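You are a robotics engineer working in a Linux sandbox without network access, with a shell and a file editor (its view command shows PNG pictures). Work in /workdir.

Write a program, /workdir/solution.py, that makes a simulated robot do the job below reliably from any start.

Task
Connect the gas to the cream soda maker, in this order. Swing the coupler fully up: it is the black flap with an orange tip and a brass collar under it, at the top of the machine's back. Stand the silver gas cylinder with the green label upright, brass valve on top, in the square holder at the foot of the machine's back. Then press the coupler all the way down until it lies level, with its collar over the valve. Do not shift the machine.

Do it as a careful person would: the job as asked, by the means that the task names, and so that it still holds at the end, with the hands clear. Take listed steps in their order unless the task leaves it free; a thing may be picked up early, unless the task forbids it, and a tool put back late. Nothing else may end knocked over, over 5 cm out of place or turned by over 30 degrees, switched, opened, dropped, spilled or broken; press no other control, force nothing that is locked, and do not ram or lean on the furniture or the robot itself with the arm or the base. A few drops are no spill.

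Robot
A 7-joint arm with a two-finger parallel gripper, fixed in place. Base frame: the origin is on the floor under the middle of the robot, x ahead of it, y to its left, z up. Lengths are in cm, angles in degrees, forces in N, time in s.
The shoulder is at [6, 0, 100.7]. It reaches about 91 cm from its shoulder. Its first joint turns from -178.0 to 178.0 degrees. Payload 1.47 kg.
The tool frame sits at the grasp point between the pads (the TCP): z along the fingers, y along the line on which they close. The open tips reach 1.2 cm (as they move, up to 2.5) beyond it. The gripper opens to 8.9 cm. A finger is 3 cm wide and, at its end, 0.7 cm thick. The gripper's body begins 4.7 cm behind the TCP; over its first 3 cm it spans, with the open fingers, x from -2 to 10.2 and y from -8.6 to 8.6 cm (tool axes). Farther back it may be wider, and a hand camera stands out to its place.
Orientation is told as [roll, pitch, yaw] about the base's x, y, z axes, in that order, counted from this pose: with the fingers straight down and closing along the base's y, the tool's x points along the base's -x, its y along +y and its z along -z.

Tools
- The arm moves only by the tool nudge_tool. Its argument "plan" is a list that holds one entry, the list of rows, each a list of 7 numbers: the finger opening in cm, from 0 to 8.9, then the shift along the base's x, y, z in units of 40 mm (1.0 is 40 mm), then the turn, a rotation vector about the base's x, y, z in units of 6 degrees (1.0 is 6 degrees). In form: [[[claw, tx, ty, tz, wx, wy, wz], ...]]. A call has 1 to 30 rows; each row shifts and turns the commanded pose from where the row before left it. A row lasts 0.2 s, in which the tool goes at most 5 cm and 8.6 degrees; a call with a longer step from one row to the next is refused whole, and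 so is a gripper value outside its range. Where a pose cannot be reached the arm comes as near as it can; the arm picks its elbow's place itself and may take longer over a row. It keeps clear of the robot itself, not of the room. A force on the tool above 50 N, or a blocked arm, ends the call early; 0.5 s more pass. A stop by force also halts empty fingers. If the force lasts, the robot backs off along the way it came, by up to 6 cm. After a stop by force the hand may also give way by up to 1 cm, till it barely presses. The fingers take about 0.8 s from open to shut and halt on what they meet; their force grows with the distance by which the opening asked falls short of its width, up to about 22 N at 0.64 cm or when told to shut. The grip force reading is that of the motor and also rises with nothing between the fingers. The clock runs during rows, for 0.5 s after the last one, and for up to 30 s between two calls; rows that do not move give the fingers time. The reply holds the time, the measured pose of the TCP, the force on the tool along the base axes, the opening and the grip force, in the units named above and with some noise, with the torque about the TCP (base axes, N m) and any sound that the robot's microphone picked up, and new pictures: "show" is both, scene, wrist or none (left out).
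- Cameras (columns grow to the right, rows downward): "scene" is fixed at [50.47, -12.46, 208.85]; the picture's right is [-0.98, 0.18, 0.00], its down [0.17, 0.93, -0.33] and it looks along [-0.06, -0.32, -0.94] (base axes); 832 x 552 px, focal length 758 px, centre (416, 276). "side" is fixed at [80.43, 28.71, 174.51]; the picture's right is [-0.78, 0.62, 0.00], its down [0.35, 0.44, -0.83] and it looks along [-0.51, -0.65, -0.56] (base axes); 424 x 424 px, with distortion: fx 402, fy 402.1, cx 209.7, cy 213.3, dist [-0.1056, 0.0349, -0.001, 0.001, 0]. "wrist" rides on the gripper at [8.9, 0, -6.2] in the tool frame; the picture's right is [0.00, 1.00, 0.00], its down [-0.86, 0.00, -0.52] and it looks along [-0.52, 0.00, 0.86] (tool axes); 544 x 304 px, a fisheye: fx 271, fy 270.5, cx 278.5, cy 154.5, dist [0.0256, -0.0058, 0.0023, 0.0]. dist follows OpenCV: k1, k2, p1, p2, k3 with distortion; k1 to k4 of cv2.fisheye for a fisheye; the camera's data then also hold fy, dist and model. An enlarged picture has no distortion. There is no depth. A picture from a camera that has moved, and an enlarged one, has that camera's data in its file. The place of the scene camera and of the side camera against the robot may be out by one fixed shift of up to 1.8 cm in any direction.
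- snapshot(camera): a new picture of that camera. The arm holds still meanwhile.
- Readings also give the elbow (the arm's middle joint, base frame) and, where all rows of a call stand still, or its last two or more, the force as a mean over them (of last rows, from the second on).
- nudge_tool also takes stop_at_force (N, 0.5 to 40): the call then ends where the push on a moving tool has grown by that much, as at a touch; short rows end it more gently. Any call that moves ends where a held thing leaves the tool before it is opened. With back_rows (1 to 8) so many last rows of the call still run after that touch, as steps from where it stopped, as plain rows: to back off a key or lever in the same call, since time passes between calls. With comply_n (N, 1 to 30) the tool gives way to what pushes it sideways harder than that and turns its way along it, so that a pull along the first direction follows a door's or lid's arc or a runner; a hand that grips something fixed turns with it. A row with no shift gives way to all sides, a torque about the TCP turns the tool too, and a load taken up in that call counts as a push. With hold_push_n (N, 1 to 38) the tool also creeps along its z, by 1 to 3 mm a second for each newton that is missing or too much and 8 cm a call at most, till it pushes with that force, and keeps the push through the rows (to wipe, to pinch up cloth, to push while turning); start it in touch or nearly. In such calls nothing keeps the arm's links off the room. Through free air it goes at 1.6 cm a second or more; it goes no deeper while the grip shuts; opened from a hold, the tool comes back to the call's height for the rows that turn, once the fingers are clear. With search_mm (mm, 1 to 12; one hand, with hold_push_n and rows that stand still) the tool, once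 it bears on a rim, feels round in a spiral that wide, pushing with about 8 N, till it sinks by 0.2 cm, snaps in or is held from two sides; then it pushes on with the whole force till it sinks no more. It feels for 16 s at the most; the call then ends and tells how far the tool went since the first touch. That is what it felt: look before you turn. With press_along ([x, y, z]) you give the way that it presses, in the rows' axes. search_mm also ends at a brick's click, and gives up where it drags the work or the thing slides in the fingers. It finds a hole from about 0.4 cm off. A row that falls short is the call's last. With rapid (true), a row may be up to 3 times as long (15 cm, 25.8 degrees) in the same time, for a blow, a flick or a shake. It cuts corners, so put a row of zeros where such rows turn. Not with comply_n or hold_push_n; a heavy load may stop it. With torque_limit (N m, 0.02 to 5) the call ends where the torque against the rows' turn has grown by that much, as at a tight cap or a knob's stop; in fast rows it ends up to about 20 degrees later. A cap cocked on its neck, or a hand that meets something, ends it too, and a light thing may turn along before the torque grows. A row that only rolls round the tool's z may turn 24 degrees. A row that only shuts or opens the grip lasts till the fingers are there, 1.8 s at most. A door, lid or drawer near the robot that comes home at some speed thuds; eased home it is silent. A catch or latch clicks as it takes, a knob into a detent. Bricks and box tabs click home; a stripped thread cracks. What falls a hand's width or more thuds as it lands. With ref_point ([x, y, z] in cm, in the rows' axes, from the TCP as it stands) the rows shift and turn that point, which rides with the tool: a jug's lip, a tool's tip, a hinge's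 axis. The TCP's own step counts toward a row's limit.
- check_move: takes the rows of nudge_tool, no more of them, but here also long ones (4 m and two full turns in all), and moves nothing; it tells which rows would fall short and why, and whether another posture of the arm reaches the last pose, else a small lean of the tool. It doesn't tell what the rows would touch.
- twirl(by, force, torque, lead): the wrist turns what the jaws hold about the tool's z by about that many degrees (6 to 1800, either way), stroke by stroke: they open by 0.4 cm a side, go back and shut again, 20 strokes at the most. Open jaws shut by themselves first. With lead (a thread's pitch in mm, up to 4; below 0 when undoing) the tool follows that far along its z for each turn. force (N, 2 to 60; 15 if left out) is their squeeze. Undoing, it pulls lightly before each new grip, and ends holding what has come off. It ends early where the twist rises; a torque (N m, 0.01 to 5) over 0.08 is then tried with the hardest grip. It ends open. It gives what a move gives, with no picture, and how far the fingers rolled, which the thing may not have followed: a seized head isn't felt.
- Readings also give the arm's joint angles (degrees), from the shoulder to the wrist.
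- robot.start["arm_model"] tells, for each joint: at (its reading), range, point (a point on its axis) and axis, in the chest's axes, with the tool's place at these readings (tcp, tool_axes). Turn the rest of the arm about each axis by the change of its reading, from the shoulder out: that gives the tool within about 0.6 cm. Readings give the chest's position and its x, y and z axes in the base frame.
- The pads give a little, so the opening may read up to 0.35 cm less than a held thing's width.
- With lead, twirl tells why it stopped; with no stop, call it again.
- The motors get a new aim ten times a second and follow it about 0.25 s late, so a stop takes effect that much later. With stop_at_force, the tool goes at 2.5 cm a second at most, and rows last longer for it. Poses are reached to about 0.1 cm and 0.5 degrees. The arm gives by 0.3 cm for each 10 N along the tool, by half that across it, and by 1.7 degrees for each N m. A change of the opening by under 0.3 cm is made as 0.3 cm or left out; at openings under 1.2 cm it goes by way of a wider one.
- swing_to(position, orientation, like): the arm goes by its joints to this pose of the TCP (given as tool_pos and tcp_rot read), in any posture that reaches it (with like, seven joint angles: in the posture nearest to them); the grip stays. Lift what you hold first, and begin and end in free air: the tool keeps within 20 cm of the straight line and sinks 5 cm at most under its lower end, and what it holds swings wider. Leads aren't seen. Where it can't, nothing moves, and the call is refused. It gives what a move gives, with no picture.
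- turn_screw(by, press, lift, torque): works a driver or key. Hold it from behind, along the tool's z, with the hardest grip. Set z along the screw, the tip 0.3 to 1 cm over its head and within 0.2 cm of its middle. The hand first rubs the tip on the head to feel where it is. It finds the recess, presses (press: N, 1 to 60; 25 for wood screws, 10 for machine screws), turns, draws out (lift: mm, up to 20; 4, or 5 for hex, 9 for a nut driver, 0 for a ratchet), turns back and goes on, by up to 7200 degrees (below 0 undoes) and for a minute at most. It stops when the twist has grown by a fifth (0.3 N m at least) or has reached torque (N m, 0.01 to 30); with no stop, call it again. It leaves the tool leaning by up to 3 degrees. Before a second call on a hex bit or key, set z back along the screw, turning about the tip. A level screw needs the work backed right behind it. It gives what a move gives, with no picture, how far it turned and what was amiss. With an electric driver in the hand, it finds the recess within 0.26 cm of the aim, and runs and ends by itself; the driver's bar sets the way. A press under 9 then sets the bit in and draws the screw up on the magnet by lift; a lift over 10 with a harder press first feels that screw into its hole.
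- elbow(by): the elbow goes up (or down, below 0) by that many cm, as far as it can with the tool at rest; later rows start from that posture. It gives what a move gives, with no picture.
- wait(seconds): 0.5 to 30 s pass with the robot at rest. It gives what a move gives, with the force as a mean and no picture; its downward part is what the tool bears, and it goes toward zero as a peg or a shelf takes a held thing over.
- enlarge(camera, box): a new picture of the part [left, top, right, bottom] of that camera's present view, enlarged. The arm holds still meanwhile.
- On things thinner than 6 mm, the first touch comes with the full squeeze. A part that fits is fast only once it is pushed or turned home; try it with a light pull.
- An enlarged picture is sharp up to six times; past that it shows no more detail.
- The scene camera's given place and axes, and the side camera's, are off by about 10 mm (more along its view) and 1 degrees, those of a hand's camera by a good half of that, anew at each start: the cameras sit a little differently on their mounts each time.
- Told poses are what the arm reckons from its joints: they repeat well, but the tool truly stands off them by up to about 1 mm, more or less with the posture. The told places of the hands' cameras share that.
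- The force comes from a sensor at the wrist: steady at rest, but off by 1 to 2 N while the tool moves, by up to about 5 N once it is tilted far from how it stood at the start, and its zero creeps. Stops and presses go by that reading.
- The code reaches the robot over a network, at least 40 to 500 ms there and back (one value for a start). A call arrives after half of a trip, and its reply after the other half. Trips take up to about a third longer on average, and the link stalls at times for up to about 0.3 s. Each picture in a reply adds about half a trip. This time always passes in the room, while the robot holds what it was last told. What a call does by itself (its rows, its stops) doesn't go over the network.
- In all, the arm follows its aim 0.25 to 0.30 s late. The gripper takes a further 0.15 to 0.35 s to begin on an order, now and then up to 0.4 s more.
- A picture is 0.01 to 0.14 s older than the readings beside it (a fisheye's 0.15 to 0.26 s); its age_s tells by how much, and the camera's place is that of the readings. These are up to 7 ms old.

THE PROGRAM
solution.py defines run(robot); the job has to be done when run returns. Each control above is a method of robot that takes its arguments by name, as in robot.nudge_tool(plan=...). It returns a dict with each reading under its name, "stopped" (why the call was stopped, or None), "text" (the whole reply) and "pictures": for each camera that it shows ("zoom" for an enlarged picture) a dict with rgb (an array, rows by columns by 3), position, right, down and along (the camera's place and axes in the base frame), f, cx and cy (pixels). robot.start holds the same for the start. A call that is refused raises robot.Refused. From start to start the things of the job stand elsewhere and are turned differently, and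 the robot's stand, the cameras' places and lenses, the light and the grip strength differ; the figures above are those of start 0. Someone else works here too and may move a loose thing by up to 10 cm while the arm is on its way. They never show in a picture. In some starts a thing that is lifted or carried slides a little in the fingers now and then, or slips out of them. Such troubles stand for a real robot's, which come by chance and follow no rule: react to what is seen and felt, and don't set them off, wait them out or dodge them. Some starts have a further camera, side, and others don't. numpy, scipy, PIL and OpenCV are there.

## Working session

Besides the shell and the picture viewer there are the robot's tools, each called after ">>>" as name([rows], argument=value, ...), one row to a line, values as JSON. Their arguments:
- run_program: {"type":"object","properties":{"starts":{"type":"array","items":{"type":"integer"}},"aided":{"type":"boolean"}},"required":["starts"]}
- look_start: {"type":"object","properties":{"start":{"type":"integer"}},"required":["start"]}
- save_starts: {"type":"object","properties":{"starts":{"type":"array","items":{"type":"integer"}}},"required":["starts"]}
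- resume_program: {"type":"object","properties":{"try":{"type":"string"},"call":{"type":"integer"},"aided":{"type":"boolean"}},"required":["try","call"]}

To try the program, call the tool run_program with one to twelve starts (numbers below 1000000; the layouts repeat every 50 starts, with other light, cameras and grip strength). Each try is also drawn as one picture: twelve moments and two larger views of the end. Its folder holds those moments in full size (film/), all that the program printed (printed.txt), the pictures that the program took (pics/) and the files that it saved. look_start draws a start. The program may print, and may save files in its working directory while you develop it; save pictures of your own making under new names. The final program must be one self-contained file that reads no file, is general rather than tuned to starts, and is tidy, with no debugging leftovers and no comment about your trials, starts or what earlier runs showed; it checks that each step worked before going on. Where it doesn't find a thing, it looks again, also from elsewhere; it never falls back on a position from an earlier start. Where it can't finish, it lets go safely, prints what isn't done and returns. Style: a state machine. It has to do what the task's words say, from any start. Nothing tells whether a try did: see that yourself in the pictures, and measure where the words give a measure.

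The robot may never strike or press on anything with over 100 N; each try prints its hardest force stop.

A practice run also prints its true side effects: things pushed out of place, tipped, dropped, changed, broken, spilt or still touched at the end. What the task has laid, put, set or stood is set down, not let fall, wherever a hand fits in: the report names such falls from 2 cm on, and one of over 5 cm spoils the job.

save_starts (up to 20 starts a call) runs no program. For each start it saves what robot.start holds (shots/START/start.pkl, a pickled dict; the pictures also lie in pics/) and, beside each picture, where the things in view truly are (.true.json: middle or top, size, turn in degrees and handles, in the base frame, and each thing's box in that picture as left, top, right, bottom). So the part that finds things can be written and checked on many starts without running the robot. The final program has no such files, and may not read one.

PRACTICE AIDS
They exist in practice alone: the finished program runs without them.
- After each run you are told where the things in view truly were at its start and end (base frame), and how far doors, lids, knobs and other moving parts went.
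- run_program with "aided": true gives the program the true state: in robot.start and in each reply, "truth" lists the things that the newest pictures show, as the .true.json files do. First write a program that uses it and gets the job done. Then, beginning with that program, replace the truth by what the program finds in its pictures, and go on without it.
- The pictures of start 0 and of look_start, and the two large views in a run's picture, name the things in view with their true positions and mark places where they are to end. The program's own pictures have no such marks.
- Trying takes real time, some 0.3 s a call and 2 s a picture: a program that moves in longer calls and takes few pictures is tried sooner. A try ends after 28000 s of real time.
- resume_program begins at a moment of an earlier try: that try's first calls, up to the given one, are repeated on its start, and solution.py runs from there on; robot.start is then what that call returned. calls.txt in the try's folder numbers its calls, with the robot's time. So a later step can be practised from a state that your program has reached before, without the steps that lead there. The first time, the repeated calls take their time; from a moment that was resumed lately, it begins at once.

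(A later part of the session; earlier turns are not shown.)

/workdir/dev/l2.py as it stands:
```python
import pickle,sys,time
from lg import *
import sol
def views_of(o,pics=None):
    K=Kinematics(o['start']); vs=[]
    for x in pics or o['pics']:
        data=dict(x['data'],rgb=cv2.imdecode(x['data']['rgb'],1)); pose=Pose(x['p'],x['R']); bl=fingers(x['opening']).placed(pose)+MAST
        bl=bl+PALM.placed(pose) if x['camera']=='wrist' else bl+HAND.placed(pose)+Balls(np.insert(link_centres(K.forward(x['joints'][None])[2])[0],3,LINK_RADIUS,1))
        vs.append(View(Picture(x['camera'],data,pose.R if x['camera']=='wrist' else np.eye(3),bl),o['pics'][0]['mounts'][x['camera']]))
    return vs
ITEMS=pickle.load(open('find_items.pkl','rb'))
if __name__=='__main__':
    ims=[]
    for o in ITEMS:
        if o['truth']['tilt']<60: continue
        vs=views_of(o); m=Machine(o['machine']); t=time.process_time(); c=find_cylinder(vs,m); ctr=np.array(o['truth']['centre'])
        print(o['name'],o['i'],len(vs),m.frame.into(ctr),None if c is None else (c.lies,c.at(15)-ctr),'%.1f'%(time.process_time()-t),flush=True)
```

```bash
cd /workdir/dev && cat src/d_vision.py; cat dbg.py; cat dig.py; cat fake.py
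```

```text
# ------------------------------------------------------------------------------------------------
# Pictures, and fitting outlines to them
# ------------------------------------------------------------------------------------------------

class Picture:
    """A pinhole picture, the axes of its camera's carrier, and the robot's parts that block it."""

    def __init__(self, camera, data, carrier, blockers):
        self.camera, self.carrier, self.blockers = camera, carrier, blockers
        axes = np.column_stack([data["right"], data["down"], data["along"]])
        self.told = Pose(data["position"], Rotation.from_matrix(axes).as_matrix())
        self.focal, self.centre = data["f"], np.array([data["cx"], data["cy"]])
        rgb = data["rgb"].astype(np.float32) + 10
        self.size = np.array(rgb.shape[1::-1])
        self.levels = cv2.GaussianBlur(np.sqrt(rgb), (0, 0), 0.7)
        red, green, blue = cv2.split(2 * np.log(self.levels))
        tints = np.dstack([red - green, green - blue, green])
        self.tints = tints - np.median(tints, (0, 1))

    def levels_at(self, pixels):
        return cv2.remap(self.levels, pixels.astype(np.float32), None, cv2.INTER_CUBIC,
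                         borderMode=cv2.BORDER_REPLICATE)

    def grain(self, blur):
        """How strongly, and which way, edges run near each pixel (as a doubled angle)."""
        gx, gy = (cv2.Sobel(self.levels, -1, *order, scale=1 / 8) for order in ((1, 0), (0, 1)))
        field = np.dstack([dot(gx, gx) - dot(gy, gy), 2 * dot(gx, gy)])
        field /= (norm(field) + 0.08)[..., None]
        return cv2.GaussianBlur(field, (0, 0), blur) * blur


class View:
    """A picture seen from its camera's true place: the told one, corrected by the mount's error."""

    FAINTEST_EDGE = 0.25

    def __init__(self, picture, mount):
        self.picture = picture
        self.eye = picture.told.p + picture.carrier @ mount[:3]
        self.pose = Pose(self.eye, turn(picture.carrier @ mount[3:]) @ picture.told.R)

    def project(self, points):
        local = self.pose.into(points)
        slopes = local[..., :2] / np.maximum(local[..., 2:], 0.1)
        return slopes * self.picture.focal + self.picture.centre

    def cast(self, mask, height, spacing):
        """Points at a height, about `spacing` apart, that are seen in the masked pixels."""
        pixels = np.argwhere(mask)[:, ::-1] - self.picture.centre
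        rays = np.insert(pixels / self.picture.focal, 2, 1, axis=1) @ self.pose.R.T
        depth = (height - self.eye[2]) / np.minimum(rays[:, 2], -1e-6)
        points = (self.eye + rays * depth[:, None])[(depth > 0) & (depth < 200)]
        cells = np.unique(np.round(points / spacing), axis=0) * spacing
        return cells * [1, 1, 0] + height * Z

    def sees(self, points, screens):
        pixels = self.project(points)
        inside = ((pixels > 4) & (pixels < self.picture.size - 5)).all(-1)
        hidden = [screen.hides(self.eye, points) for screen in (self.picture.blockers, *screens)]
        return inside & ~np.any(hidden, 0)

    def sample(self, image, points):
        pixels = np.clip(np.round(self.project(points)), 0, self.picture.size - 1).astype(int)
        return image[pixels[..., 1], pixels[..., 0]]

    def scale(self, points):
        """Pixels to the cm among these points."""
        return self.picture.focal / max(np.median(self.pose.into(points)[..., 2]), 2.0)

    def normals(self, edges):
        pixels = self.project(edges.points)
        tangents = unit(self.project(edges.points + 0.02 * edges.along) - pixels)
        normals = tangents[..., ::-1] * [1, -1]
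        outward = dot(self.project(edges.points + 0.02 * edges.across) - pixels, normals)
        return normals * np.where(outward < 0, -1, 1)[..., None]

    def agreement(self, edges, shown, blur, shifts=np.zeros(3)):
        """How well the outline lies along edges of the picture, give or take `blur` cm."""
        field = self.picture.grain(np.clip(blur * self.scale(edges.points), 1.0, 12.0))
        nx, ny = np.moveaxis(self.normals(edges), -1, 0)
        found = self.sample(field, edges.points + shifts[..., None, :])
        along = found[..., 0] * (nx * nx - ny * ny) + found[..., 1] * 2 * nx * ny
        return np.sum(np.minimum(along, 1.0) * shown, -1) / (np.sum(shown, -1) + 8)

    def match(self, edges, screens, reach, span=0.0):
        """Finds an edge within `reach` cm across each sample of the outline that shows.

        With a span, the whole outline is first slid that far to where it agrees best.
        """
        index = np.flatnonzero(edges.shown & self.sees(edges.points, screens))
        if len(index) == 0:
            return Match(index, np.zeros((0, 2)), np.zeros((0, 2)), 1.0, 0)
        edges = edges.picked(index)
        if span:
            shifts = grid(*[np.linspace(-span, span, 13)] * 3)
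            scores = self.agreement(edges, edges.shown, span / 12, shifts)
            edges = edges.placed(Pose(shifts[scores.argmax()]))
        reach = np.clip(reach * self.scale(edges.points), 2.5, 40.0)
        pixels, normals = self.project(edges.points), self.normals(edges)
        offsets = np.arange(-reach, reach + 0.1, 0.25)
        across = pixels[:, None] + offsets[:, None] * normals[:, None]
        along = normals[:, None, ::-1] * [1, -1]
        profile = np.mean([self.picture.levels_at(across + step * along)
                           for step in (-3, -1.5, 0, 1.5, 3)], 0)
        slope, offsets = profile[:, 4:] - profile[:, :-4], offsets[2:-2]
        strength = norm(slope) * (slope.sum(-1) * edges.sign[:, None] >= 0)
        best = (strength * np.exp(-0.5 * (offsets / reach) ** 2)).argmax(1)
        found = strength[np.arange(len(best)), best] > self.FAINTEST_EDGE
        found &= (best > 0) & (best < len(offsets) - 1)
        pixels = pixels + offsets[best, None] * normals
        return Match(index[found], pixels[found], normals[found], reach, len(index))


Match = namedtuple("Match", "index pixels normals reach shown")
Fit = namedtuple("Fit", "state shares")

# How far from an outline its edges are sought, in each round of a fit.
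COARSE = (1.5, 1.2, 1.0, 0.8, 0.6, 0.4, 0.3, 0.3)
FINE = (0.8, 0.6, 0.4, 0.3, 0.2, 0.15, 0.15)


def fit(scene, guess, spread, reaches, span=0.0):
    """Adjusts a state until the outlines that go with it lie on edges of the pictures.

    scene(state) lists (view, outline, things that may hide it), and `spread` is how far the guess
    may be off. Gives the state, and the share of each outline that met an edge.
    """
    state = guess = np.array(guess, float)
    prior = np.diag(np.asarray(spread, float) ** -2)
    for round_, reach in enumerate(reaches):
        matches = [view.match(edges, screens, reach, span * (round_ == 0))
                   for view, edges, screens in scene(state)]

        def misfits(trial):
            return np.concatenate([dot(view.project(edges.points[m.index]) - m.pixels, m.normals)
                                   for (view, edges, _), m in zip(scene(trial), matches)])

        width = np.concatenate([np.full(len(m.index), m.reach) for m in matches])
        misfit, left = misfits(state), 0 * width
        slopes = np.column_stack([(misfits(state + step) - misfit) / 1e-3
                                  for step in 1e-3 * np.eye(len(state))])
        for _ in range(10):
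            weighted = slopes.T / (1 + (4 * left / width) ** 2) / (width / 2) ** 2
            stiffness = weighted @ slopes + prior
            change = -np.linalg.solve(stiffness, weighted @ misfit + prior @ (state - guess))
            left = misfit + slopes @ change
        state = state + change
    met = np.split(np.abs(left) < 0.4 * width, np.cumsum([len(m.index) for m in matches])[:-1])
    shares = np.array([np.sum(hits) / (m.shown + 5) for hits, m in zip(met, matches)])
    return Fit(state, shares)


def spot_machine(view):
    """The placings at which a view from above best shows an orange tip, dark flap and pale head."""
    tints = view.picture.tints
    tip_top = np.array([0, 3.5, 35.8])
    tips = view.cast(tints[..., 0] > 0.15, TABLE_HEIGHT + tip_top[2], 0.6)
    if len(tips) == 0:
        return []
    patches = (grid((-1.5, 0, 1.5), (2.7, 3.5, 4.3), [35.8]),
               grid((-1.5, 1.5), np.linspace(-6.5, 1.6, 6), [36.1]),
               grid((-4, -2.8, 2.8, 4), (-15.5, -11, -6), [34.9]))
    yaws, scores = np.arange(-180, 180, 3), []
    for yaw in yaws:
        places = (tips[:, None] + (patch - tip_top) @ turn(Z, yaw).T for patch in patches)
        tip, flap, head = (view.sample(tints, points).mean(1).T for points in places)
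        marks = (tip[0] - head[0], head[2] - flap[2], 0.1 - head[1], 0.1 - flap[1])
        scores.append(np.prod(np.maximum(marks, 0), 0))
    scores, found = np.array(scores), []
    while len(found) < 12 and scores.max() > 0:
        row, column = np.unravel_index(scores.argmax(), scores.shape)
        yaw, tip = yaws[row], tips[column]
        found.append(Machine([*tip - turn(Z, yaw) @ tip_top, yaw, COUPLER_SHUT]))
        scores[np.ix_(np.abs(wrap(yaws - yaw)) < 30, norm(tips - tip) < 6)] = 0
    return found


def brass_on_grey(view, feet, axes):
    """For each placing of the cylinder, how clearly a yellow valve on a grey cone shows."""
    feet, axes = feet[:, None], axes[:, None]
    toward = unit(view.eye - feet - VALVE_MIDDLE * axes)
    side = unit(np.cross(axes, toward))
    near = np.cross(side, axes)
    spots = grid((-0.55, 0.55), (-0.55, 0.55))
    valve = feet + VALVE_MIDDLE * axes + spots[:, :1] * side + spots[:, 1:] * np.cross(side, toward)
    arc = np.linspace(-1.2, 1.2, 5)[:, None]
    cone = feet + 25.0 * axes + 2.25 * (near * np.cos(arc) + side * np.sin(arc))
    (valve_red, valve_yellow, _), (cone_red, cone_yellow, _) = (
        view.sample(view.picture.tints, points).mean(1).T for points in (valve, cone))
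    marks = ((valve_yellow - cone_yellow) / 0.7,
             (valve_yellow + 0.1) / 0.4, (0.45 - np.abs(valve_red)) / 0.25,
             (0.25 - cone_yellow) / 0.35, (0.5 - np.abs(cone_red)) / 0.25)
    return np.prod(np.clip(marks, 0, 1), 0)


def standing_placings(views, machine):
    """Feet and axes of the cylinder under anything yellow, and how well the colours fit each."""
    height = machine.frame.p[2] + VALVE_MIDDLE
    valves = np.vstack([view.cast(view.picture.tints[..., 1] > 0.3, height, 0.4) for view in views])
    valves = valves[(norm(valves - machine.frame.p) < 85) & (machine.distance(valves) > 0.5)]
    feet, axes = valves - VALVE_MIDDLE * Z, np.tile(Z, (len(valves), 1))
    colour = sum(brass_on_grey(view, feet, axes) * view.sees(valves, [machine]) for view in views)
    return feet, axes, colour


def lying_placings(views, machine):
    """Feet and axes of the cylinder on its side, and how well each fits a grey bar on the wood."""
    reach, near = np.arange(-70, 71), np.arange(-20, 21)
    middles, offsets = machine.frame.out(grid(reach, reach, [RADIUS])), grid(near, near, [0])
    grey = sum(np.clip(-view.sample(view.picture.tints, middles)[:, 0] / 0.07 - 1, -1, 1)
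               * view.sees(middles, [machine]) for view in views).reshape(len(reach), -1)
    directions, bars = turn(Z, np.arange(0, 360, 4)) @ X, []
    for direction in directions:
        height, aside = offsets @ direction + LENGTH / 2, norm(np.cross(offsets, direction))
        beyond = aside - np.interp(height, (-0.5, 0, SHOULDER, NECK), (-3, RADIUS, RADIUS, 0))
        body, border = beyond < -0.5, (beyond > 2) & (aside < 7.5) & (np.abs(height - 14) < 18)
        pattern = body / body.sum() - border / border.sum()
        bars.append(cv2.filter2D(grey, -1, pattern.reshape(len(near), -1)).ravel())
    bars = np.array(bars) * (machine.distance(middles) > 1)
    rows, columns = np.nonzero(bars > 0.5)
    axes = directions[rows] @ machine.frame.R.T
    return middles[columns] - LENGTH / 2 * axes, axes, bars[rows, columns] / 2


def outline_scores(views, cylinders, blur):
    """How well each of many placings of the cylinder lies along edges of the pictures."""
    outlines = (cylinders.outline(view.eye) for view in views)
    return sum(view.agreement(edges, edges.shown & view.sees(edges.points, []), blur)
               for view, edges in zip(views, outlines))


def spot_cylinder(views, placings):
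    """The likeliest of many placings of the cylinder, by their colours and outlines."""
    best = np.argsort(-placings[2])[:3000]
    if len(best) == 0:
        return []
    feet, axes, scores = (field[best] for field in placings)
    scores, found = scores + 2 * outline_scores(views, Cylinder(feet, axes), 0.25), []
    while len(found) < 4 and scores.max() > 0.3:
        found.append(Cylinder(feet[scores.argmax()], axes[scores.argmax()]))
        scores[norm(feet - found[-1].foot) < 3] = 0
    return found


def shift(direction):
    return np.r_[direction, 0, 0, 0]


def spin(axis):
    return np.r_[0, 0, 0, axis]


def displaced(cylinder, pivot, moves):
    """The cylinder after a move, or after each of many: a shift, and a turn about the pivot."""
    turns = turn(moves[..., 3:])
    return Cylinder(pivot + moves[..., :3] + turns @ (cylinder.foot - pivot), turns @ cylinder.axis)


def find_machine(view):
    """The machine with its coupler down, to within the camera's own error, or None."""

    def scene(state):
        machine = Machine([*state[:4], COUPLER_SHUT])
        return [(View(view.picture, spin(state[4:])), machine.outline(view.eye), [machine])]

    for guess in spot_machine(view):
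        result = fit(scene, [*guess.state[:4], 0, 0, 0], [3, 3, 1, 8, 1, 1, 1], COARSE)
        if result.shares[0] > 0.6:
            return Machine([*result.state[:2], TABLE_HEIGHT, result.state[3], COUPLER_SHUT])
    return None


def track_body(views, machine, others):
    """The machine where it stands now, or None if it does not show."""

    def placed(state):
        return Machine([*state[:2], machine.state[2], state[2], machine.angle])

    def scene(state):
        trial = placed(state)
        return [(view, trial.body_outline(view.eye), [trial, *others]) for view in views]

    known = machine.state[[0, 1, 3]]
    for spread, reaches, span in (((0.5, 0.5, 1), FINE, 0.0), ((5, 5, 8), COARSE + FINE, 10.0)):
        result = fit(scene, known, spread, reaches, span)
        if result.shares.max() > 0.6:
            moved = (np.abs(result.state - known) > (0.4, 0.4, 1.5)).any()
            return placed(result.state) if moved else machine
    return None


def track_coupler(views, machine, others):
    """The machine with its coupler's present angle, or None if the coupler does not show."""

    def scene(state):
        trial = machine.with_angle(state[0])
        return [(view, trial.coupler_outline(view.eye), [trial, *others]) for view in views]

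    angles, scores = np.arange(COUPLER_SHUT, COUPLER_OPEN + 1, 2.0), 0.0
    for view, trials in zip(views, zip(*(scene([angle]) for angle in angles))):
        shown = [edges.shown & view.sees(edges.points, screens) for _, edges, screens in trials]
< truncated lines 302-356 >
...iews)
            if weight > most and brass > 0.5:
                best, most = found, weight
    return best


def find_hold(view, tool, hold):
    """The cylinder in the tool frame, slid down or outward from a hold; None if it is unclear."""
    freedoms = np.array([shift(-hold.axis), shift(np.cross(hold.axis, Y)), shift(Y), spin(Y)])

    def placed(state):
        return displaced(hold, np.zeros(3), state @ freedoms).placed(tool)

    def scene(state):
        return [(view, placed(state).outline(view.eye), [])]

    results = []
    for slides in np.split(np.arange(-0.4, 9.5, 0.2), 5):
        states = grid(slides, np.arange(-0.8, 1.7, 0.2), (-0.15, 0, 0.15), [0])
        scores = outline_scores([view], placed(states), 0.3)
        results.append(fit(scene, states[scores.argmax()], [0.5, 0.3, 0.15, 1.5], FINE[:4]))
    best = max(results, key=lambda result: result.shares[0])
    slide = best.state[:2] @ freedoms[:2, :3]
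    return Cylinder(hold.foot + slide, hold.axis) if best.shares[0] > 0.62 else None


class Eyes:
    """Takes pictures, and knows by how much each camera sits off its told place."""

    HAND_BOX = [110, 0, 450, 304]

    def __init__(self, robot, arm):
        self.robot, self.arm = robot, arm
        self.boxes = {camera: [0, 0, *picture["rgb"].shape[1::-1]]
                      for camera, picture in robot.start["pictures"].items()}
        self.boxes["wrist"] = self.HAND_BOX
        self.fixed = [camera for camera in self.boxes if camera != "wrist"]
        self.mounts = {camera: np.zeros(6) for camera in self.boxes}

    def take(self, camera):
        arm = self.arm
        data = self.robot.enlarge(camera=camera, box=self.boxes[camera])["pictures"]["zoom"]
        blockers = fingers(arm.opening).placed(arm.pose) + MAST
        if camera == "wrist":
            return Picture(camera, data, arm.pose.R, blockers + PALM.placed(arm.pose))
        links = link_centres(arm.kinematics.forward(arm.joints[None])[2])[0]
        blockers += HAND.placed(arm.pose) + Balls(np.insert(links, 3, LINK_RADIUS, axis=1))
        return Picture(camera, data, np.eye(3), blockers)

    def look(self, *cameras):
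        return [View(self.take(camera), self.mounts[camera]) for camera in cameras or self.boxes]

    def calibrate(self, pictures, guess, others):
        """Fits the machine and every camera's mount together, and gives the machine."""
        cameras = list(self.boxes)

        def mounts(state):
            return dict(zip(cameras, state[5:].reshape(-1, 6)))

        def scene(state):
            machine = Machine(state[:5])
            views = [View(picture, mounts(state)[picture.camera]) for picture in pictures]
            return [(view, machine.outline(view.eye), [machine, *others]) for view in views]

        spread = [3, 3, 0.5, 2, 1]
        for camera in cameras:
            spread += [0.7] * 6 if camera == "wrist" else [1.5] * 3 + [1.0] * 3
        result = fit(scene, np.r_[guess.state, np.zeros(6 * len(cameras))], spread, FINE, span=4.0)
        close = np.array([picture.camera == "wrist" for picture in pictures])
        if np.sum(result.shares[close] > 0.55) < 3:
            raise Setback("the hand camera's pictures do not agree on the machine")
        self.mounts = mounts(result.state)
        return Machine(result.state[:5])




# ---- development harness ----
import pickle, time, traceback, sys, io
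np.set_printoptions(precision=2, suppress=True, linewidth=200)
LOG = dict(pics=[], truth={}, job=None, state=None)
HOOK = dict(no_side=False)
def _rel(p):
    m = LOG['job'].machine
    return m.frame.into(p) if m else p
class Spy:
    def __init__(s, robot):
        s.robot = robot; s.start = dict(robot.start); s.Refused = robot.Refused; s.n = 0; s.see(robot.start)
        if HOOK['no_side']: s.start['pictures'] = {k: v for k, v in s.start['pictures'].items() if k != 'side'}
    def see(s, r):
        for x in r.get('truth') or []: LOG['truth'][x['name']] = x
    def __getattr__(s, name):
        def call(**kw):
            try: r = getattr(s.robot, name)(**kw)
            except s.Refused as e:
                print('   REFUSED', name, e, np.round(kw.get('like', []))); raise
            s.n += 1; s.see(r); j = LOG['job']; a = j.arm
            if name == 'enlarge':
                LOG['pics'].append(dict(camera=kw['camera'], data=r['pictures']['zoom'], p=a.pose.p, R=a.pose.R, joints=a.joints, opening=a.opening, state=LOG['state'], truth=r.get('truth'), n=s.n,
                    mounts=dict(j.eyes.mounts), machine=j.machine.state if j.machine else None, cyl=(j.cylinder.foot, j.cylinder.axis) if j.cylinder else None))
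                c = [x for x in r.get('truth') or [] if x['name'] == 'spare gas cylinder']
                print(f'   #{s.n} pic {len(LOG["pics"])-1}', kw['camera'], *(('true cyl', _rel(np.array(c[0]['centre'])), 'tilt', c[0]['tilt'], 'in hand', a.pose.into(c[0]['centre'])) if c else ()))
            elif 'tool_pos' in r:
                q = np.array(r['joint angles'])
                extra = f"off-like {np.abs(q-kw['like']).max():.0f} {np.round(kw['like']) if np.abs(q-kw['like']).max()>5 else ''}" if 'like' in kw else f"rows {len(kw['plan'][0])}" if 'plan' in kw else ''
                pl = Planner(a.kinematics, [j.machine] * bool(j.machine) + ([j.cylinder.balls()] if j.cylinder else []), HAND); pp, RR, pts = a.kinematics.forward(q[None])
                g = pl.arm_gaps(Pose(pp[0], RR[0]).out(HAND.centres), pts)[0]
                print(f"   #{s.n} {name[:5]} t={r['time_s']:.1f}", _rel(np.array(r['tool_pos'])), q.round().astype(int), 'gap %.1f' % g, 'F', np.array(r['force']).round(1), 'T', np.array(r['torque']), 'w', r['width'], extra, (r.get('stopped') or '')[:70], r.get('heard') or '')
            return r
        return call
def _wrap_state(name):
    f = getattr(Job, name)
    def g(self):
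        LOG['state'] = name; print('==', name); t = time.process_time()
        r = f(self)
        print('   ->', r, 'machine', self.machine.state if self.machine else None, 'cyl', (self.cylinder.foot, _rel(self.cylinder.foot), self.cylinder.axis) if self.cylinder else None, 'cpu %.1f' % (time.process_time() - t))
        return r
    setattr(Job, name, g)
for _s in State: _wrap_state(_s.name.lower())
_fit = fit
def fit(scene, *a, **k):
    r = _fit(scene, *a, **k)
    print('      fit', scene.__qualname__.replace('.<locals>.scene', ''), r.state, 'shares', r.shares)
    return r
_evidence = evidence
def evidence(view, cylinder, share, screens):
    r = _evidence(view, cylinder, share, screens)
    print('        evidence', view.picture.camera, _rel(cylinder.foot), 'lies' * cylinder.lies, r if r is None else round(float(r), 2))
    return r
def _hooks(job):
    import zlib
    rng = np.random.default_rng(zlib.crc32(str(job.arm.joints.round()).encode()) + HOOK.get('seed', 0))
    a = job.arm
    if HOOK.get('drop'):
        # test only: let the cylinder fall once, somewhere on the way up or in
        def carry():
            del job.carry
            low, rising = job.route
            a.follow(job.planner(), [*low, onward(rising)]); a.follow(job.planner(), rising[1:])
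            kind = HOOK['drop'] if HOOK['drop'] is not True else rng.choice(['topple', 'rim', 'in'])
            if kind == 'topple':
                a.move([job.carrying(BESIDE_HOLDER + 2.0 * Z)], 6)
                way = job.machine.frame.R @ turn(Z, rng.uniform(60, 290)) @ X
                foot = a.commanded.out(job.hold.foot)
                a.line([Pose(foot, turn(np.cross(Z, way), 17)) @ Pose(-foot) @ a.commanded], 6)
                a.set_fingers(WIDE_OPEN); job.withdraw(((8, 4), (10, 14)))
            else:
                a.move([job.carrying(WAY_IN[1] + ((rng.uniform(-10, -3), 0, 0) if kind == 'rim' else (0, -1, 0)))], 6)
                a.set_fingers(7.0); a.set_fingers(0)
            print('HOOK dropped', kind)
            if HOOK.get('tour'):
                job.clear_hand(); a.read(job.robot.wait(seconds=4)); job.eyes.look()
                for k in range(len(VANTAGES)):
                    job.visits[State.LOOK_AROUND] = k + 1
                    try: job.look_around(); job.eyes.look()
                    except Setback as e: print('tour', k, e)
                return State.FINISH
            raise Setback('test drop')
        job.carry = carry
    if HOOK.get('aim_off') is not None: job.aim_off = turn(Z, rng.uniform(0, 360)) @ X * HOOK['aim_off']
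def run(robot):
    out = sys.stdout; buf = sys.stdout = io.StringIO()
    job = LOG['job'] = Job(Spy(robot))
    _hooks(job)
    try: job.run()
    except Exception: print(traceback.format_exc())
    finally:
        sys.stdout = out; open('full.txt', 'w').write(buf.getvalue())
        print('\n'.join(l for l in buf.getvalue().split('\n') if l and not l.startswith('   ') and not l.startswith('=='))[-900:])
        print(' '.join(l[3:] for l in buf.getvalue().split('\n') if l.startswith('==')))
        for x in LOG['pics']: x['data'] = {**x['data'], 'rgb': cv2.imencode('.png', x['data']['rgb'])[1]}
        pickle.dump(dict(pics=LOG['pics'], start={k: v for k, v in robot.start.items() if k != 'pictures'}), open('log.pkl', 'wb'))
import sys,re,glob,numpy as np
def nums(s): return [float(x) for x in re.findall(r'-?\d+\.?\d*',s)]
for d in sorted(sum((glob.glob(f'/workdir/runs/{a}*') for a in sys.argv[1:]),[]),key=lambda d:(d.split('/')[-1][:3],int(d.split('start')[1]))):
    try: T=open(d+'/full.txt').read()
    except OSError: continue
    gaps=[float(x) for x in re.findall(r' gap (-?\d+\.\d)',T)]
    off=[int(x) for x in re.findall(r'off-like (\d+)',T)]
    def sh(name): return [nums(x) for x in re.findall(r'fit '+name+r' .*shares \[(.*)\]',T)]
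    tb=[max(x) for x in sh('track_body')]; tc=[max(x) for x in sh('track_coupler')]
    cal=sh('Eyes.calibrate')
    sl=[(round(nums(a)[0],1),round(nums(a)[1]),float(b)) for a,b in re.findall(r'fit find_hold \[(.*)\] shares \[(.*)\]',T)]
    sl2=[max(sl[i:i+5],key=lambda x:x[2])[::2] for i in range(0,len(sl),5)]
    ang=[round(nums(a)[0],1) for a in re.findall(r'fit track_coupler \[(.*?)\]',T)]
    pk=T.split('== pick_up')[1].split('==')[0] if '== pick_up' in T else ''
    ev=re.findall(r'evidence wrist .* (\S+)$',pk,re.M)
    print(d.split('/')[-1],'gap',min(gaps),'off>10:',[o for o in off if o>10],'ref',T.count('REFUSED'),'body %.2f cpl %.2f'%(min(tb,default=0),min(tc,default=0)),'cal %.2f'%min(cal[-1] if cal else [0]),ang,'ev',min(ev,default=0),'slide',sl2,'side' if ' side' in T else '',T.count('thud')*'THUD')
import sys, io, time, contextlib
from common import load, mframe
import sol
from sol import *
np.set_printoptions(precision=1,suppress=True,linewidth=200)
D=load(13)[0]
class Fake:
    class Refused(Exception): pass
    def __init__(s,m,cyl,verbose=False):
        s.start=D; s.K=Kinematics(D); s.q=np.array(D['joint angles'],float); s.pose,=s.K.poses([s.q]); s.m=m; s.cyl=cyl; s.held=None; s.w=8.9; s.v=verbose; s.worst=99; s.n=0; s.trav=0
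    def reply(s,stopped=None):
        e=Rotation.from_matrix(s.pose.R@Arm.FINGERS_DOWN).as_euler('xyz',degrees=True); s.n+=1
        if s.held: s.cyl=s.held.placed(s.pose)
        if s.v: print('  ',s.m.frame.into(s.pose.p),s.q.round(),stopped or '')
        return {'tool_pos':s.pose.p,'tcp_rot':e,'joint angles':s.q,'force':[0,0,-10.5*bool(s.held and abs(s.pose.p[2]-s.z0)>.3)],'torque':[0,0,0],'width':s.w,'stopped':stopped}
    def wait(s,seconds): return s.reply()
    def swing_to(s,position,like,orientation):
        s.trav+=np.abs(s.q-like).max(); s.q=np.array(like); s.pose,=s.K.poses([s.q]); return s.reply()
    def nudge_tool(s,plan,stop_at_force=None):
        for r in plan[0]:
            if r[0]==0 and s.w>6.5:
                h=s.cyl.placed(s.pose.inverse())
                if norm(np.cross(h.foot,h.axis))<1: s.held=h; s.w=5.95; s.z0=s.pose.p[2]
                else: s.w=0
            elif r[0]>0: s.held=None; s.w=r[0]
            if not any(r[1:]): continue
            p=Pose(s.pose.p+4*np.array(r[1:4]),turn(r[4:],6)@s.pose.R); q=s.q.copy()
            for it in range(30):
                P=s.K.poses(np.vstack([q,q+.01*np.eye(7)])); err=np.array([np.r_[p.p-x.p,.3*turn_between(x.R,p.R)] for x in P])
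                if norm(err[0])<.01: break
                J=(err[0]-err[1:]).T/.01*np.where(np.minimum(q-s.K.limits[:,0],s.K.limits[:,1]-q)<1,.01,1); q=np.clip(q+J.T@np.linalg.solve(J@J.T+1e-4*np.eye(6),err[0]),*s.K.limits.T)
            if norm(err[0])>.1: print('rows fell short',s.m.frame.into(p.p),s.q); return s.reply()
            s.q=q; s.pose=p
            if s.held and stop_at_force:
                f=s.m.frame.into(p.out(s.held.foot))
                if s.held.placed(p).lies:
                    if f[2]<2.9: return s.reply('force')
                elif f[2]<(2 if np.abs(f[:2]).max()<1 else 0): return s.reply('force')
            if s.w==0 and stop_at_force==3: s.m=s.m.with_angle(110)
            if s.w==0 and stop_at_force==22: s.m=s.m.with_angle(-.6); return s.reply('force')
        return s.reply()
def trial(yaw,sx,sy,cx,cy,lying=None,verbose=False):
    o=np.array([6,0,90.])-turn(Z,yaw)@[sx,sy,0]; m=Machine([*o,yaw,-3])
    c=Cylinder(m.frame.out([cx,cy,0])) if lying is None else Cylinder([-15,0,3],X).placed(m.frame@Pose([cx,cy,0],turn(Z,lying)))
    R=Fake(m,c,verbose)
    sol.find_machine=lambda v:R.m; sol.find_cylinder=lambda v,m:R.cyl
    sol.track_body=lambda v,m,o:m; sol.track_coupler=lambda v,m,o:m.with_angle(R.m.angle)
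    sol.confirm_cylinder=lambda v,m,g,*a:R.cyl if norm(g.foot-R.cyl.foot)<2 else None
    sol.find_hold=lambda *a:None; Eyes.take=lambda s,c:None; Eyes.look=lambda s,*c:[None]; Eyes.calibrate=lambda s,p,g,o:g
    j=Job(R); b=io.StringIO(); t=time.time()
    with contextlib.redirect_stdout(sys.stdout if verbose else b): j.run()
    out=[l for l in b.getvalue().split('\n') if l and not l.startswith('Done')]
    print('OK  ' if j.connected else 'FAIL',(yaw,sx,sy,cx,cy,lying),'calls',R.n,'swung %.0f'%R.trav,'%.0fs'%(time.time()-t),j.visits[State.DRAG_OUT]*'D',out[:2],flush=True)
if __name__=='__main__':
    rng=np.random.default_rng(int(sys.argv[1])); mode=sys.argv[3] if len(sys.argv)>3 else ''
    for k in range(int(sys.argv[2])):
        yaw=int(rng.choice([-25,20,65,110,110]))
        while 1:
            sx,sy=int(rng.uniform(-69,-48)),int(rng.uniform(4,42))
            if 54<np.hypot(sx,sy)<75 and (yaw<100 or sx<-57): break
        while 1:
            cx,cy=int(rng.uniform(-38,8)),int(rng.uniform(-35,0))
            if room_beside_machine(np.array([cx,cy,0.]))>1.5 and (cx<-7 or cy<-22) and np.hypot(cx-sx,cy-sy)<82: break
        h=None
        while mode:
            h=int(rng.uniform(-180,180)); cx,cy=(np.array([-14.5,1.2])+rng.uniform(15,22)*(turn(Z,h)@X)[:2]+rng.normal(0,5,2)).astype(int).tolist()
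            P=np.array([cx,cy,0])+np.linspace(-15,12,10)[:,None]*(turn(Z,h)@X)
            if room_beside_machine(P).min()>0 and cx>-38: break
        trial(yaw,sx,sy,cx,cy,h)
```

```bash
cd /workdir/dev && sed -n 295,362p src/d_vision.py; echo -------; sed -n 245,251p src/b_shapes.py; sed -n 1,45p src/c_arm.py
```

```text
    def scene(state):
        trial = machine.with_angle(state[0])
        return [(view, trial.coupler_outline(view.eye), [trial, *others]) for view in views]

    angles, scores = np.arange(COUPLER_SHUT, COUPLER_OPEN + 1, 2.0), 0.0
    for view, trials in zip(views, zip(*(scene([angle]) for angle in angles))):
        shown = [edges.shown & view.sees(edges.points, screens) for _, edges, screens in trials]
        edges = Edges.stack([edges for _, edges, _ in trials])
        scores = scores + view.agreement(edges, np.array(shown), 0.15)
    result = fit(scene, [angles[scores.argmax()]], [5], FINE[2:])
    return machine.with_angle(result.state[0]) if result.shares.max() > 0.45 else None


def brass_shows(view, cylinder, screens):
    """How clearly the brass valve shows where it should, from 0 to 1; None if it is hidden."""
    if not view.sees(np.array([cylinder.at(NECK - 2), cylinder.at(LENGTH)]), screens).all():
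        return None
    return brass_on_grey(view, cylinder.foot[None], cylinder.axis[None])[0]


def evidence(views, cylinder, shares, screens):
    """How well the views bear out the cylinder, from 0 to 1; each counts by how much it shows."""
    total, count = 0.0, 10
    for view, share in zip(views, shares):
        edges = cylinder.outline(view.eye)
        shown = edges.shown & view.sees(edges.points, screens)
        marks = [share, view.agreement(edges, shown, 0.15)]
        brass = brass_shows(view, cylinder, screens)
        if brass is not None:
            top = dot(edges.points - cylinder.foot, cylinder.axis) > SHOULDER - 0.5
            marks = np.array([*marks, view.agreement(edges, shown & top, 0.15)])
            marks *= min(brass + 0.4, 1.0)
        total, count = total + np.mean(marks) * shown.sum(), count + shown.sum()
    return total / count


def fit_cylinder(views, machine, guess):
    """The cylinder near a guess, resting as the guess does, and the evidence for it."""
    near = np.linspace(-1, 1, 11)
    freedoms, spread, trials = [shift(X), shift(Y)], [2, 2], grid(near, near)
    if guess.lies:
        freedoms, spread = [shift(guess.axis), shift(np.cross(Z, guess.axis)), spin(Z)], [2, 2, 8]
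        trials = grid(np.linspace(-3, 3, 21), near, np.linspace(-3, 3, 5))

    def placed(state):
        return displaced(guess, guess.at(20), state @ freedoms)

    def scene(state):
        return [(view, placed(state).outline(view.eye), [machine]) for view in views]

    result = fit(scene, trials[outline_scores(views, placed(trials), 0.15).argmax()], spread, FINE)
    found = placed(result.state)
    return found, evidence(views, found, result.shares, [machine])


def find_cylinder(views, machine):
    """The cylinder with its valve in sight, standing or lying near the machine, or None."""
    best, most = None, 0.39
    for placings in (standing_placings, lying_placings):
        for guess in spot_cylinder(views, placings(views, machine)):
            found, weight = fit_cylinder(views, machine, guess)
            brass = max(brass_shows(view, found, [machine]) or 0 for view in views)
            if weight > most and brass > 0.5:
                best, most = found, weight
    return best


def find_hold(view, tool, hold):
-------
        return CYLINDER.outline(eye, self.foot, self.axis)

    def balls(self):
        rows = [(h, RADIUS + 0.2) for h in np.linspace(2.5, SHOULDER - 0.7, 10)] + [(28.5, 1.7)]
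        return Balls([(*self.at(height), radius) for height, radius in rows])


# ------------------------------------------------------------------------------------------------
# The arm: postures that follow a route, and the moves themselves
# ------------------------------------------------------------------------------------------------

class Setback(Exception):
    """A step did not go as planned."""


def link_centres(points):
    """The middles of balls that cover the upper arm and forearm, from points on the joints."""
    shoulder, elbow, wrist = points[:, 1], points[:, 3], points[:, 4]
    upper_arm = [shoulder + share * (elbow - shoulder) for share in (0.4, 0.7)]
    forearm = [elbow + share * (wrist - elbow) for share in np.linspace(0, 1, 6)]
    return np.stack(upper_arm + forearm, 1)


class Kinematics:
    """The arm's joints, from the robot's own description of them."""

    def __init__(self, start):
        model = start["arm_model"]
        chest = Pose(start["chest position"], np.array(start["chest axes"]).T)
        self.zero, self.limits = np.array(model["at"]), np.array(model["range"])
        self.points = chest.out(model["point"])
        self.axes = unit(np.array(model["axis"]) @ chest.R.T)
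        self.tool = chest @ Pose(model["tcp"], np.array(model["tool_axes"]).T)
        self.shoulder = self.points[1]

    def forward(self, joints):
        """The tool's places and axes, and a point on each joint, for rows of joint angles."""
        R, p, points = np.eye(3), np.zeros((len(joints), 3)), []
        for axis, point, angles in zip(self.axes, self.points, (joints - self.zero).T):
            points.append(apply(R, point) + p)
            R = R @ turn(axis, angles)
            p = points[-1] - apply(R, point)
        return apply(R, self.tool.p) + p, R @ self.tool.R, np.stack(points, 1)

    def poses(self, joints):
        return list(map(Pose, *self.forward(np.array(joints))[:2]))

    def postures(self, pose):
        """All postures that reach the pose, sampled along the angle of the last joint."""
        axis, point, shoulder = self.axes, self.points, self.shoulder
        moved = pose @ self.tool.inverse()
        last = np.arange(*self.limits[6], 2.0) - self.zero[6]
```

```bash
cd /workdir/dev && cat l10.py l11.py ed.py; ls ../runs | tail -30; ls ..
```

```text
from l2 import *
import glob,collections
A=collections.defaultdict(list)
for k,o in enumerate(ITEMS):
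    m=Machine(o['machine']); rel=m.frame.into(o['truth']['centre']); inside=norm(rel[:2])<2 and abs(rel[2]-17)<.6
    if (not inside and k%4!=1) or o['name']<'018' or k%2!=int(sys.argv[1]): continue
    vs=views_of(o); m=track_coupler(vs,m,[])
    for sub in (vs,[v for v in vs if v.picture.camera!='side'])[:len(vs)-1]:
        f,w=fit_cylinder(sub,m,Cylinder(m.frame.out(SEAT)))
        A[bool(inside),len(sub),bool(m.angle<30)].append((round(float(w),2),round(float(norm((f.foot-o['truth']['centre'])[:2])),1) if inside else 0,o['name'][2:]))
for k in sorted(A): v=sorted(A[k]); print(k,len(v),v[:4] if k[0] else v[-3:],'max err',sorted(a[1] for a in v)[-4:])
from l2 import *
import glob,collections
A=collections.defaultdict(list); rng=np.random.default_rng(0)
for d in sorted(glob.glob('/workdir/runs/02[1456]*')):
    L=pickle.load(open(d+'/log.pkl','rb')); P=L['pics']; n=0
    for i,x in enumerate(P):
        n=n+1 if i and P[i-1]['state']==x['state'] else 0
        c=[t for t in x['truth'] or [] if t['name']=='spare gas cylinder']
        if x['state'] not in('pick_up','regrip','stand_up','drag_out') or x['camera']!='wrist' or not c or x['cyl'] is None: continue
        vs=views_of(dict(start=L['start'],pics=[x])); m=Machine(x['machine']); g=Cylinder(*x['cyl'])
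        f,w=fit_cylinder(vs,m,g); e=float(norm((f.at(15)-c[0]['centre'])[:2]))
        f2,w2=fit_cylinder(vs,m,Cylinder(g.foot+turn(Z,rng.uniform(0,360))@X*rng.uniform(3,9),g.axis)); e2=float(norm((f2.at(15)-c[0]['centre'])[:2]))
        A[x['state'],n].append((round(float(w),2),round(e,1),round(float(w2),2) if e2>1.5 else 0))
for k in sorted(A): v=sorted(A[k]); print(k,len(v),[a[:2] for a in v[:5]],'max err',sorted(a[1] for a in v)[-3:],'false',sorted(a[2] for a in v)[-4:])
class Ed:
    def __init__(s,p): s.p='/workdir/dev/'+p; s.s=open(s.p).read()
    def __enter__(s): return s.rep
    def rep(s,a,b):
        assert s.s.count(a)==1,(s.s.count(a),a)
        s.s=s.s.replace(a,b)
    def __exit__(s,t,*a):
        if t is None: open(s.p,'w').write(s.s)
023_start67
023_start68
023_start71
023_start72
023_start73
023_start75
024_start1
024_start13
024_start19
024_start20
024_start21
024_start3
024_start59
024_start6
025_start50
025_start52
025_start54
025_start55
025_start57
025_start58
025_start76
025_start77
025_start78
025_start79
026_start100
026_start102
026_start104
026_start108
026_start109
026_start112
__pycache__
dev
pics
runs
shots
solution.py
start0
```

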